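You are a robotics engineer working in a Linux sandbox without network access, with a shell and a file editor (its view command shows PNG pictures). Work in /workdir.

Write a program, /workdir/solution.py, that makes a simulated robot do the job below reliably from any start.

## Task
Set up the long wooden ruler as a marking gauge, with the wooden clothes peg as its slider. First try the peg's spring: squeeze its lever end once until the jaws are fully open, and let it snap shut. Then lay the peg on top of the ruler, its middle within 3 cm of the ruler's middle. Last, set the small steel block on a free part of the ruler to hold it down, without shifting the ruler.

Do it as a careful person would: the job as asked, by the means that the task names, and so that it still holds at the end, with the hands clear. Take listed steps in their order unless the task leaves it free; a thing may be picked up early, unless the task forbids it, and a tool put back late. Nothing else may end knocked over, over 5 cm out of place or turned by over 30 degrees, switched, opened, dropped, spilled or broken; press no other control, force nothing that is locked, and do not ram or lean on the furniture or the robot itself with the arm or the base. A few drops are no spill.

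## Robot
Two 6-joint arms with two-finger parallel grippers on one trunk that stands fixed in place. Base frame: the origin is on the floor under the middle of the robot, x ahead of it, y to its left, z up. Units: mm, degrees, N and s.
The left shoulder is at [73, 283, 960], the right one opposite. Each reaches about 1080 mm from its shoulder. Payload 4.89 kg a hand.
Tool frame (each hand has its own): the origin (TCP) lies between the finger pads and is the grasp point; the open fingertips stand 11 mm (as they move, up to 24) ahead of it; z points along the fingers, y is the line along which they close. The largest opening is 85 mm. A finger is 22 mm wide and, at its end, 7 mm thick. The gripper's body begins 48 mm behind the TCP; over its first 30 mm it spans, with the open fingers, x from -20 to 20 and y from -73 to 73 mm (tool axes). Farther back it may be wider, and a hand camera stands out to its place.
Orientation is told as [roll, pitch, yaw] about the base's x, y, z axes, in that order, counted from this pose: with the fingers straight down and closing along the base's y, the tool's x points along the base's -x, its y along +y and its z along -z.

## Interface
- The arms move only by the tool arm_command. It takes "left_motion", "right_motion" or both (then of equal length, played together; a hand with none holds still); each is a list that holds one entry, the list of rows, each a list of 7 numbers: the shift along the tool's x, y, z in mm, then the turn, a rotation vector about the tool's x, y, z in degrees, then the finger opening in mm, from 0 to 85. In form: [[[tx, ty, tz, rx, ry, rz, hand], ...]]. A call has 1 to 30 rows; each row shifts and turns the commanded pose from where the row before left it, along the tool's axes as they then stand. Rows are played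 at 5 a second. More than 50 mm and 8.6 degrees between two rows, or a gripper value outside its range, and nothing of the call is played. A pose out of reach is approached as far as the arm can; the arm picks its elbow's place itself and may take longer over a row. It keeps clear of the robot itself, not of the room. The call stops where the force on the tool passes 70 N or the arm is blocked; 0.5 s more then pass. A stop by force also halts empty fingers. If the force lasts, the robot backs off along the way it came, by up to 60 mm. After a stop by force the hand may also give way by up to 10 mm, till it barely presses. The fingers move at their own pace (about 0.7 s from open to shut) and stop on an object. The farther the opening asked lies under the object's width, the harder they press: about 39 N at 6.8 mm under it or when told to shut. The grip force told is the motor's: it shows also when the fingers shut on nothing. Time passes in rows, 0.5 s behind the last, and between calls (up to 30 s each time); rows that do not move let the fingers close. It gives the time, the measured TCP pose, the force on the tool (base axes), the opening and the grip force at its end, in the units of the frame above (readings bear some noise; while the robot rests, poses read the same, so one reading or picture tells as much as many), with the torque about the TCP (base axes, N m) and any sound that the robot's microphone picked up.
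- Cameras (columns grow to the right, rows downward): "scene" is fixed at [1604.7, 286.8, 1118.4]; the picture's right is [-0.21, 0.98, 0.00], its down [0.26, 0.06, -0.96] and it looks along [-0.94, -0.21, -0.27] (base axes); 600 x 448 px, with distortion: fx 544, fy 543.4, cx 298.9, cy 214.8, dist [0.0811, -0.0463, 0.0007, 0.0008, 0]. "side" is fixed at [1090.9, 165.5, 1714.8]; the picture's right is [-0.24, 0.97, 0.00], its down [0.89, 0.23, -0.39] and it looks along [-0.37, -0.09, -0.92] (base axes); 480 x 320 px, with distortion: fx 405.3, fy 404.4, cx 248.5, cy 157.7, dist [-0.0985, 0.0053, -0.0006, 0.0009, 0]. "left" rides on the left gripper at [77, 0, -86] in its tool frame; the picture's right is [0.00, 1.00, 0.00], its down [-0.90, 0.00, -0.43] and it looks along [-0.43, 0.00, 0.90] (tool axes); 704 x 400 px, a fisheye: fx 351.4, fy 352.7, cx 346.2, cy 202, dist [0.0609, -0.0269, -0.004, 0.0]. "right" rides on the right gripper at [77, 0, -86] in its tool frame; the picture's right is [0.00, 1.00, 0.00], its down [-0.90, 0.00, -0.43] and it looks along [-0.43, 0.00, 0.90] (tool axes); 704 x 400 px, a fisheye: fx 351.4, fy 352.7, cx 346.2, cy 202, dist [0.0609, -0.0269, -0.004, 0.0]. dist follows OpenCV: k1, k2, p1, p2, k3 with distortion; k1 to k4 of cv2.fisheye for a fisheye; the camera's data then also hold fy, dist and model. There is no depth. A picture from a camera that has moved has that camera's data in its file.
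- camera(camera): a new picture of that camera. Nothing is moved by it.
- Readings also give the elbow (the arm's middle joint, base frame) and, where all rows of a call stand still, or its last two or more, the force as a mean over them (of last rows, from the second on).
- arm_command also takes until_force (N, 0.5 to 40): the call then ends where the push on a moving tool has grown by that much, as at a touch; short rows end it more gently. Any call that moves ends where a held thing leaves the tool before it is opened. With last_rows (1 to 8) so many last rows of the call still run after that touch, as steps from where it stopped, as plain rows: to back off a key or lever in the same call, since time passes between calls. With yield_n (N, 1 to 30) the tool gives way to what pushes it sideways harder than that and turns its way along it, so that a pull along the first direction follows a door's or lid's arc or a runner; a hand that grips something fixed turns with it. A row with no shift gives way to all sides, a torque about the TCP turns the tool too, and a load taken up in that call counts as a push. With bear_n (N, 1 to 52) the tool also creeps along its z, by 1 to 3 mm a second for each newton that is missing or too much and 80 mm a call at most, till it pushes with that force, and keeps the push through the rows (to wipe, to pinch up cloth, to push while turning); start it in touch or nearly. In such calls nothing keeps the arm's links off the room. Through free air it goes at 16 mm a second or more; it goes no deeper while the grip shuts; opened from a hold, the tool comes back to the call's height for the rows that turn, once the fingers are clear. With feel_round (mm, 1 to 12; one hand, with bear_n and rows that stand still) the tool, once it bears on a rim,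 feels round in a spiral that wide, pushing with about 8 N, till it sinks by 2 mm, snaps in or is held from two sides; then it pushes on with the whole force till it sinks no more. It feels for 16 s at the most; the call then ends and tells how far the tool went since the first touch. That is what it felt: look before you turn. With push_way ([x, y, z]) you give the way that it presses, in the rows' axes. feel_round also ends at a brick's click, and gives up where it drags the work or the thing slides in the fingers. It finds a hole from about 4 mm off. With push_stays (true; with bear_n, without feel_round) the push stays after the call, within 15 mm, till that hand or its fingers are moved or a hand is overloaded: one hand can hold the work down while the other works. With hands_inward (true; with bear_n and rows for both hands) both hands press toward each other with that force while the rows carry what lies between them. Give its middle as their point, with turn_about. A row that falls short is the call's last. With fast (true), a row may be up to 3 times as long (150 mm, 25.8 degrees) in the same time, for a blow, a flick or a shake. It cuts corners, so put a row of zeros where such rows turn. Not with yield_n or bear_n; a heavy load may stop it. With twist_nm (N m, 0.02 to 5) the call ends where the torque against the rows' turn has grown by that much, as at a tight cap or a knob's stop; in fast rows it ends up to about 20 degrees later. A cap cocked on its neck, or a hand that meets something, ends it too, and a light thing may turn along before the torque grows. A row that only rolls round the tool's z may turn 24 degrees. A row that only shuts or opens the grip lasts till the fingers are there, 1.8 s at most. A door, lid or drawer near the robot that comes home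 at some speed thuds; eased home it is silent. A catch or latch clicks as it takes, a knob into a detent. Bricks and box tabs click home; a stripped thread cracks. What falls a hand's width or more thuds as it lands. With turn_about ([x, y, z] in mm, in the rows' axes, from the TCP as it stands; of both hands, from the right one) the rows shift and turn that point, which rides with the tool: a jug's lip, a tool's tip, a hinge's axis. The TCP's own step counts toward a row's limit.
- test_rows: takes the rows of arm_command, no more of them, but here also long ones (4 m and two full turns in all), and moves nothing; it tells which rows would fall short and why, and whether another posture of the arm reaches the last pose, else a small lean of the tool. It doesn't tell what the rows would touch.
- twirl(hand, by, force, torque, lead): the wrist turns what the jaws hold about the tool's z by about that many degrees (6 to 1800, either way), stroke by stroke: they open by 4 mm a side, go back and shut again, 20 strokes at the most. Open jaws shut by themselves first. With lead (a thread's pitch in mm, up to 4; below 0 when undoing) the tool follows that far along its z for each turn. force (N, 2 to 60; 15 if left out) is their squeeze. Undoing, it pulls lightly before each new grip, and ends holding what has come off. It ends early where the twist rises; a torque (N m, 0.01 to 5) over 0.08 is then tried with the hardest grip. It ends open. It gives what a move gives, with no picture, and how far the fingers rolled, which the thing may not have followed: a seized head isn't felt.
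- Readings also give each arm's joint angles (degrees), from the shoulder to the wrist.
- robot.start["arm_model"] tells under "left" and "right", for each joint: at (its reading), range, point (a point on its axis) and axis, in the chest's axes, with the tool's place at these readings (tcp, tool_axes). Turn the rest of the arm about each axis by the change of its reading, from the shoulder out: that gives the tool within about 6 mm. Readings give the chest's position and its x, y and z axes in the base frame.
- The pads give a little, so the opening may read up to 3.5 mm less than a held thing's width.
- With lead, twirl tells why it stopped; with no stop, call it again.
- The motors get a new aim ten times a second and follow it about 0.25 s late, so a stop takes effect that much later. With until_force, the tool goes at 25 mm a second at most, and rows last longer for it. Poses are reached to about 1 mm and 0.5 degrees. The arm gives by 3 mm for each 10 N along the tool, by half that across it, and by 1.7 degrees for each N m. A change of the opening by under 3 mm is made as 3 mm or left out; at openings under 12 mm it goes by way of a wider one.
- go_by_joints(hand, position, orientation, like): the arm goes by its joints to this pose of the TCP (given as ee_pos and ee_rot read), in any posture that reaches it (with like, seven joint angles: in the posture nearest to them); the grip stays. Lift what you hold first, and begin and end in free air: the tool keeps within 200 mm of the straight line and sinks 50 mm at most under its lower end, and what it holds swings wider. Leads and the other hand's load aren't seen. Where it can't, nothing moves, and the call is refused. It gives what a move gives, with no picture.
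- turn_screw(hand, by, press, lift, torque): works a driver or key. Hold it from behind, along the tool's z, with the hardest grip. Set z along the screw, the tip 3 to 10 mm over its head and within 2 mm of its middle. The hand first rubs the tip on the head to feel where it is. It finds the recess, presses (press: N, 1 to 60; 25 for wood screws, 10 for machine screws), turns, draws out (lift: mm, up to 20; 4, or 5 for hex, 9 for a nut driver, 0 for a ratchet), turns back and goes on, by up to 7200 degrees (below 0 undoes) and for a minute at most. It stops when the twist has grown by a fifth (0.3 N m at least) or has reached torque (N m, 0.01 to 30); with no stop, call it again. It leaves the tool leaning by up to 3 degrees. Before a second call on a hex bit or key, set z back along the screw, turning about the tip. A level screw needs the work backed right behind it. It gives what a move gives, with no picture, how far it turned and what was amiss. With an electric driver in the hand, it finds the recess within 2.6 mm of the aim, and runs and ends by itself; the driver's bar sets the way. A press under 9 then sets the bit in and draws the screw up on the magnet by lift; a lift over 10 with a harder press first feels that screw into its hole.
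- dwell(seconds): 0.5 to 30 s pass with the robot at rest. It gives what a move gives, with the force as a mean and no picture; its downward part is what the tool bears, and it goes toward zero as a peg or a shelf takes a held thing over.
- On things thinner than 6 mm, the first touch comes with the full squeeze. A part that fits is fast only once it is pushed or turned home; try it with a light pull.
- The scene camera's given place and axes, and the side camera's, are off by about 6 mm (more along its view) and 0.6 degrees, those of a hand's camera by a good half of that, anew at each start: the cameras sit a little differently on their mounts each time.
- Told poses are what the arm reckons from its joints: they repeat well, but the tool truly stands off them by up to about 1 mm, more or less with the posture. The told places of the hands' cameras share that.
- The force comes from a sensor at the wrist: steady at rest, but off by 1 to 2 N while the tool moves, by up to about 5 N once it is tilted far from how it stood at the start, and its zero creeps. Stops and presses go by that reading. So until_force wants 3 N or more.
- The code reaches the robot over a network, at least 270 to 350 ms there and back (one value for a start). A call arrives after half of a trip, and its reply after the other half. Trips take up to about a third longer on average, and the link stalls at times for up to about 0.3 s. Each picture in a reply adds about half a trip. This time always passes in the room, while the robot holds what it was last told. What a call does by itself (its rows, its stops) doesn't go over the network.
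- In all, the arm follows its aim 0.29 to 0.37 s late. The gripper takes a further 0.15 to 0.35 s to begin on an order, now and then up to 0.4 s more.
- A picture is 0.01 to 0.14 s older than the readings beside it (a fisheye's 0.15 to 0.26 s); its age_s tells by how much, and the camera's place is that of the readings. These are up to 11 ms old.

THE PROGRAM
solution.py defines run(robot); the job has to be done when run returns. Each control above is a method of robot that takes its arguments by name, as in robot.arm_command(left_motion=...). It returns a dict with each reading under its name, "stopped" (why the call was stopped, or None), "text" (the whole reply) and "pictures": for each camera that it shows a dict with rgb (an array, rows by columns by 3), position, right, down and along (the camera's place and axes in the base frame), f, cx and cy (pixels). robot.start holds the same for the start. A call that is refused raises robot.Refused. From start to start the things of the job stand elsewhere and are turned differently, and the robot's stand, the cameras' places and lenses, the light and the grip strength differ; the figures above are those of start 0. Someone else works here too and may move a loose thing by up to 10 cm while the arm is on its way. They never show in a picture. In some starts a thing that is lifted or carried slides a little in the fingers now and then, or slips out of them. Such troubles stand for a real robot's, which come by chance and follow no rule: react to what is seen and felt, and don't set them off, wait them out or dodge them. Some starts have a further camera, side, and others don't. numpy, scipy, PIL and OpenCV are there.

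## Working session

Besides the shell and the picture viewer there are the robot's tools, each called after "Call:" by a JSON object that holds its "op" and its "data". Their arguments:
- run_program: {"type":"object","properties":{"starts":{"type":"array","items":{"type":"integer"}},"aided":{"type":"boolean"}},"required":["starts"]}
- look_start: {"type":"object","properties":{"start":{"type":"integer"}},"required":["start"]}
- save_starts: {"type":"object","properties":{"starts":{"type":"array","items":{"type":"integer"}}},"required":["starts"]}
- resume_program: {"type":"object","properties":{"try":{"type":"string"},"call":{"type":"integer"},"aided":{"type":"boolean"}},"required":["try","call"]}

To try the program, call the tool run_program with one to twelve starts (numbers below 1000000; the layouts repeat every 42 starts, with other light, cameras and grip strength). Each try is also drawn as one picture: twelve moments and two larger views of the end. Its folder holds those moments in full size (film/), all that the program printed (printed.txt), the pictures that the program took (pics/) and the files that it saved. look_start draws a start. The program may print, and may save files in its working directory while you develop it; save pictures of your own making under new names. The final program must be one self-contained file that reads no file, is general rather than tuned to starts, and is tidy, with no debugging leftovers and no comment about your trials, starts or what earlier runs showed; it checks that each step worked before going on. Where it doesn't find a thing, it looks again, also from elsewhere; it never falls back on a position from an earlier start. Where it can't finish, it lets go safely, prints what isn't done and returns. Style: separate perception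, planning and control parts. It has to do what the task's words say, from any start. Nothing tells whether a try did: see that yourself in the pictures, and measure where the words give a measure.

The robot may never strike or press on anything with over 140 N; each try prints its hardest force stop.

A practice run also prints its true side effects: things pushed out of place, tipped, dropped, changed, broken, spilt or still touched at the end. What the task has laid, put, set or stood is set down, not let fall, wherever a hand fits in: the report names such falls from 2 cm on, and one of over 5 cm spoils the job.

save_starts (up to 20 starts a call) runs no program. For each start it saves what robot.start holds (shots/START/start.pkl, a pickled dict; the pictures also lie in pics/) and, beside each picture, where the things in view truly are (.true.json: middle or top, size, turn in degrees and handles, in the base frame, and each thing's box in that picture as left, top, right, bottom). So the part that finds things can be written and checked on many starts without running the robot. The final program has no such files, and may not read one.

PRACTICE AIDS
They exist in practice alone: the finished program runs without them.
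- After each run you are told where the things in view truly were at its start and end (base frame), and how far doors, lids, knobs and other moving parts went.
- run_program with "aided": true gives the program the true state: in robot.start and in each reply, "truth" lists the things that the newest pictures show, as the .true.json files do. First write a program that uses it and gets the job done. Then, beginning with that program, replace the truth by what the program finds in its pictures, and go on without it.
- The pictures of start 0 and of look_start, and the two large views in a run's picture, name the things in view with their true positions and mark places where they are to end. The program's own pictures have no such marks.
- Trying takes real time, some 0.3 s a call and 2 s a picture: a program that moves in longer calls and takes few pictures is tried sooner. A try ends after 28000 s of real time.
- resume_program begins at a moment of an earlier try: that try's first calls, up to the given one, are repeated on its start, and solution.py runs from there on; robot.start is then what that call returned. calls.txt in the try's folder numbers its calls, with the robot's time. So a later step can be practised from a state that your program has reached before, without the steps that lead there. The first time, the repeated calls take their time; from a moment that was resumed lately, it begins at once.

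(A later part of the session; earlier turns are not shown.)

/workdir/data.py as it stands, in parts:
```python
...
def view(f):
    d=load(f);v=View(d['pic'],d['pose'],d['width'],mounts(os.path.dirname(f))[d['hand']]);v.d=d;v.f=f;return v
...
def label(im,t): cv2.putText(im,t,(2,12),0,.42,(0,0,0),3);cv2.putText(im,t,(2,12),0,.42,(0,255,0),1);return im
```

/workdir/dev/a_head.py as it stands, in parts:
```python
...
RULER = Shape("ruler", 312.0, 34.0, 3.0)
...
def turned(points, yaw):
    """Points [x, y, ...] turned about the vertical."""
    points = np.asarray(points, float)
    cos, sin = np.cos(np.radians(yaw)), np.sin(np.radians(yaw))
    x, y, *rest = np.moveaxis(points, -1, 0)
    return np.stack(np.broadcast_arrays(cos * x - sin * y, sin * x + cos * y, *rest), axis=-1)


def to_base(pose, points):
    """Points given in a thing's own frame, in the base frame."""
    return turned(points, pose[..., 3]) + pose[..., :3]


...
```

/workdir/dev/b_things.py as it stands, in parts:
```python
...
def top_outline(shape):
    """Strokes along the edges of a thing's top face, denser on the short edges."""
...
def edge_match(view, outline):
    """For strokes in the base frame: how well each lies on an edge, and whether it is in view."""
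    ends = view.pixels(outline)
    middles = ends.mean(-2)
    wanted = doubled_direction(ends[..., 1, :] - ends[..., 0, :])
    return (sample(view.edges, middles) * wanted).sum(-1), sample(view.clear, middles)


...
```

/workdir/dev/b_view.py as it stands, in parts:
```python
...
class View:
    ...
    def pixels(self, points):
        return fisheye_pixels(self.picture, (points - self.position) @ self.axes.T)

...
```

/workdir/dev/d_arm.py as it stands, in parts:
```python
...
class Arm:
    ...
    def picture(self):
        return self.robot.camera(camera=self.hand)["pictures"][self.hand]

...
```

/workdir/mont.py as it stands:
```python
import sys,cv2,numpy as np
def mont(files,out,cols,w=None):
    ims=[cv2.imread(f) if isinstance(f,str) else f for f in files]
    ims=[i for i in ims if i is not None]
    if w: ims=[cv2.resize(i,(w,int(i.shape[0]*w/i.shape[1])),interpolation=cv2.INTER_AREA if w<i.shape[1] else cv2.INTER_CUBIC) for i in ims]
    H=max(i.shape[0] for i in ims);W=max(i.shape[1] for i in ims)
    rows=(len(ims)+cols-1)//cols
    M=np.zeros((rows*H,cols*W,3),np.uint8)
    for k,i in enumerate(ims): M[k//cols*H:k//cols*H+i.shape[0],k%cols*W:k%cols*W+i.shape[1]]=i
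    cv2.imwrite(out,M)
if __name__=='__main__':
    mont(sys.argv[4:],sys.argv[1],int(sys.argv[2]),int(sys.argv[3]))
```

View /workdir/v/a.png

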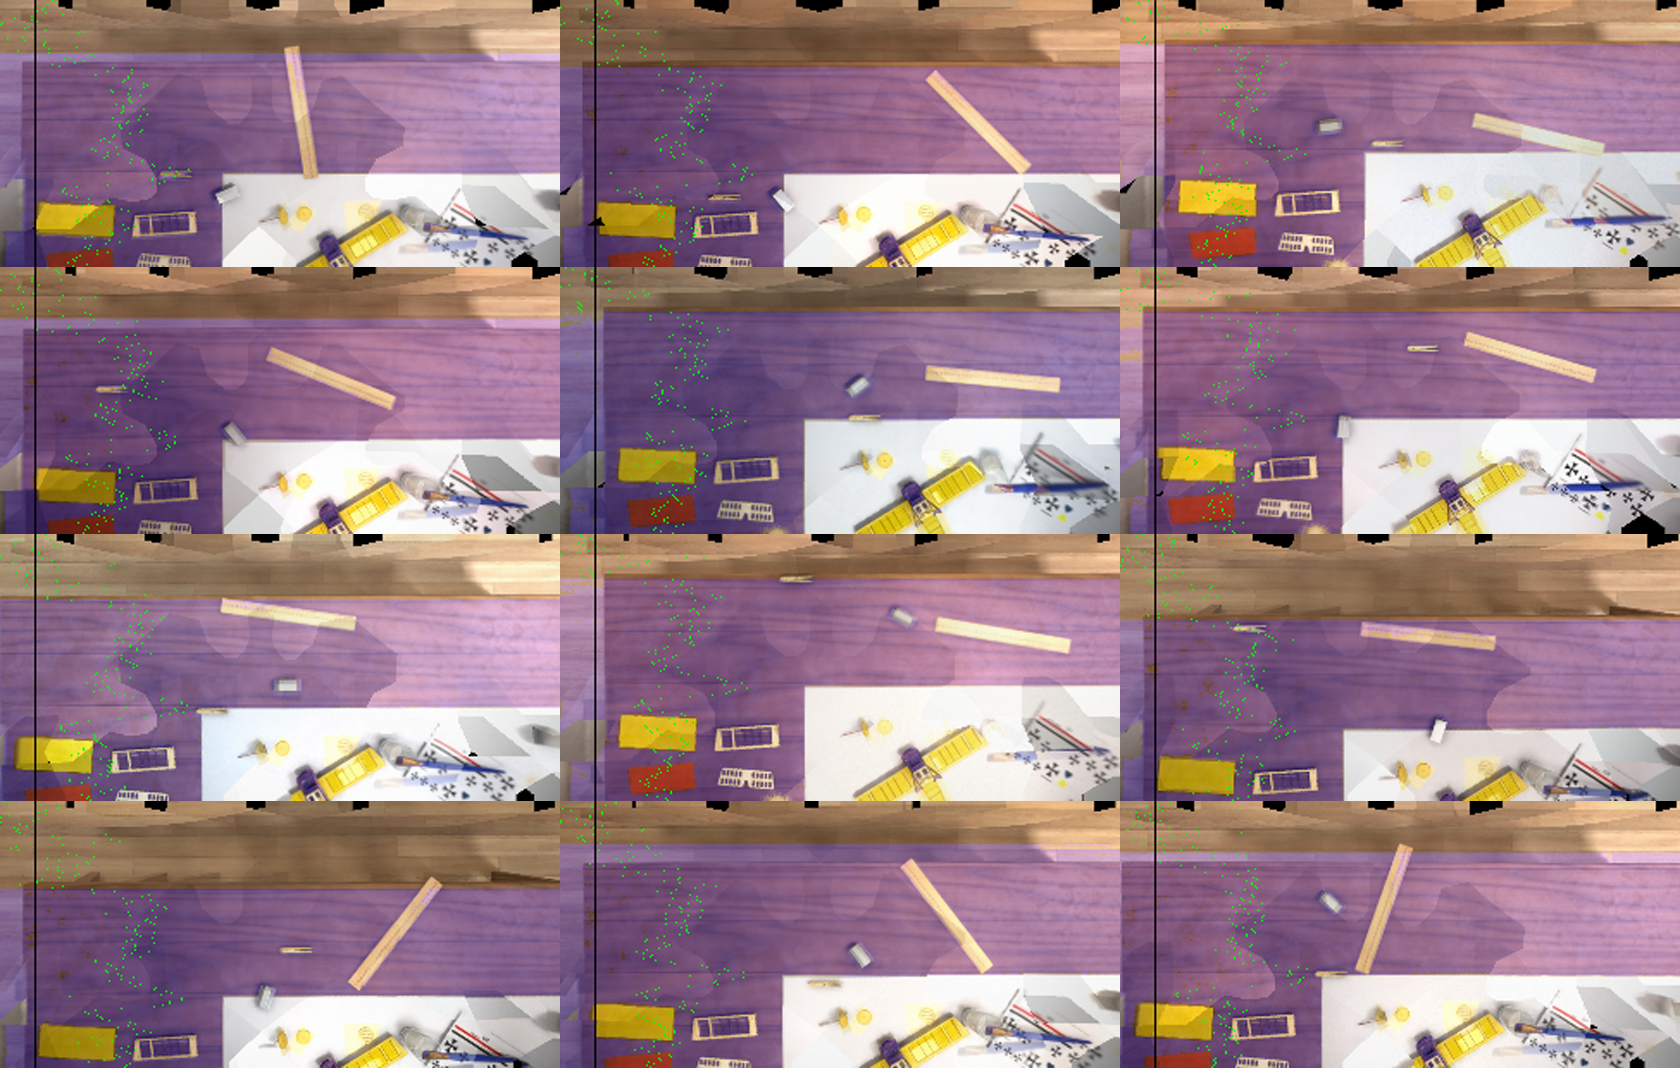

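```bash
cd /workdir && export OMP_NUM_THREADS=1 && cat > t16.py <<'E'
from data import *
A=[]
def ruler_fit(view, ruler):
    poses = ruler + np.array([[*turned([0, across, 0], ruler[3]), turn]
                              for across in np.arange(-4.0, 4.1, 0.4) for turn in np.arange(-1.5, 1.6, 0.3)])
    match, seen = edge_match(view, to_base(poses[:, None, None], top_outline(RULER)[40:]))
    s=(match * seen).sum(-1) / np.maximum(seen.sum(-1), 10)
    return s.max(),seen.sum(-1)[s.argmax()]
rng=np.random.default_rng(0)
for f in sorted(glob.glob('runs/00[78]*/*over_*.pkl')):
    v=view(f);p=v.d['truth']['ruler'];s,n=ruler_fit(v,p)
    fp=[ruler_fit(v,p+[*turned([rng.uniform(-60,60),rng.choice([-1,1])*rng.uniform(10,80),0],p[3]),rng.uniform(-15,15)])[0] for _ in range(30)]
    im=v.picture['rgb'][:,:,::-1].copy()
    for u in v.pixels(to_base(p,top_outline(RULER)[:,0])): cv2.circle(im,tuple(u.astype(int).tolist()),2,(255,0,0),-1)
    im[v.clear==0]//=2
    A.append(label(cv2.resize(im,(282,160)),f[14:-4]+' %.2f n%d fp%.2f'%(s,n,max(fp))))
mont(A,'v/a.png',6)
E
python3 t16.py
```

```text
(no output)
```

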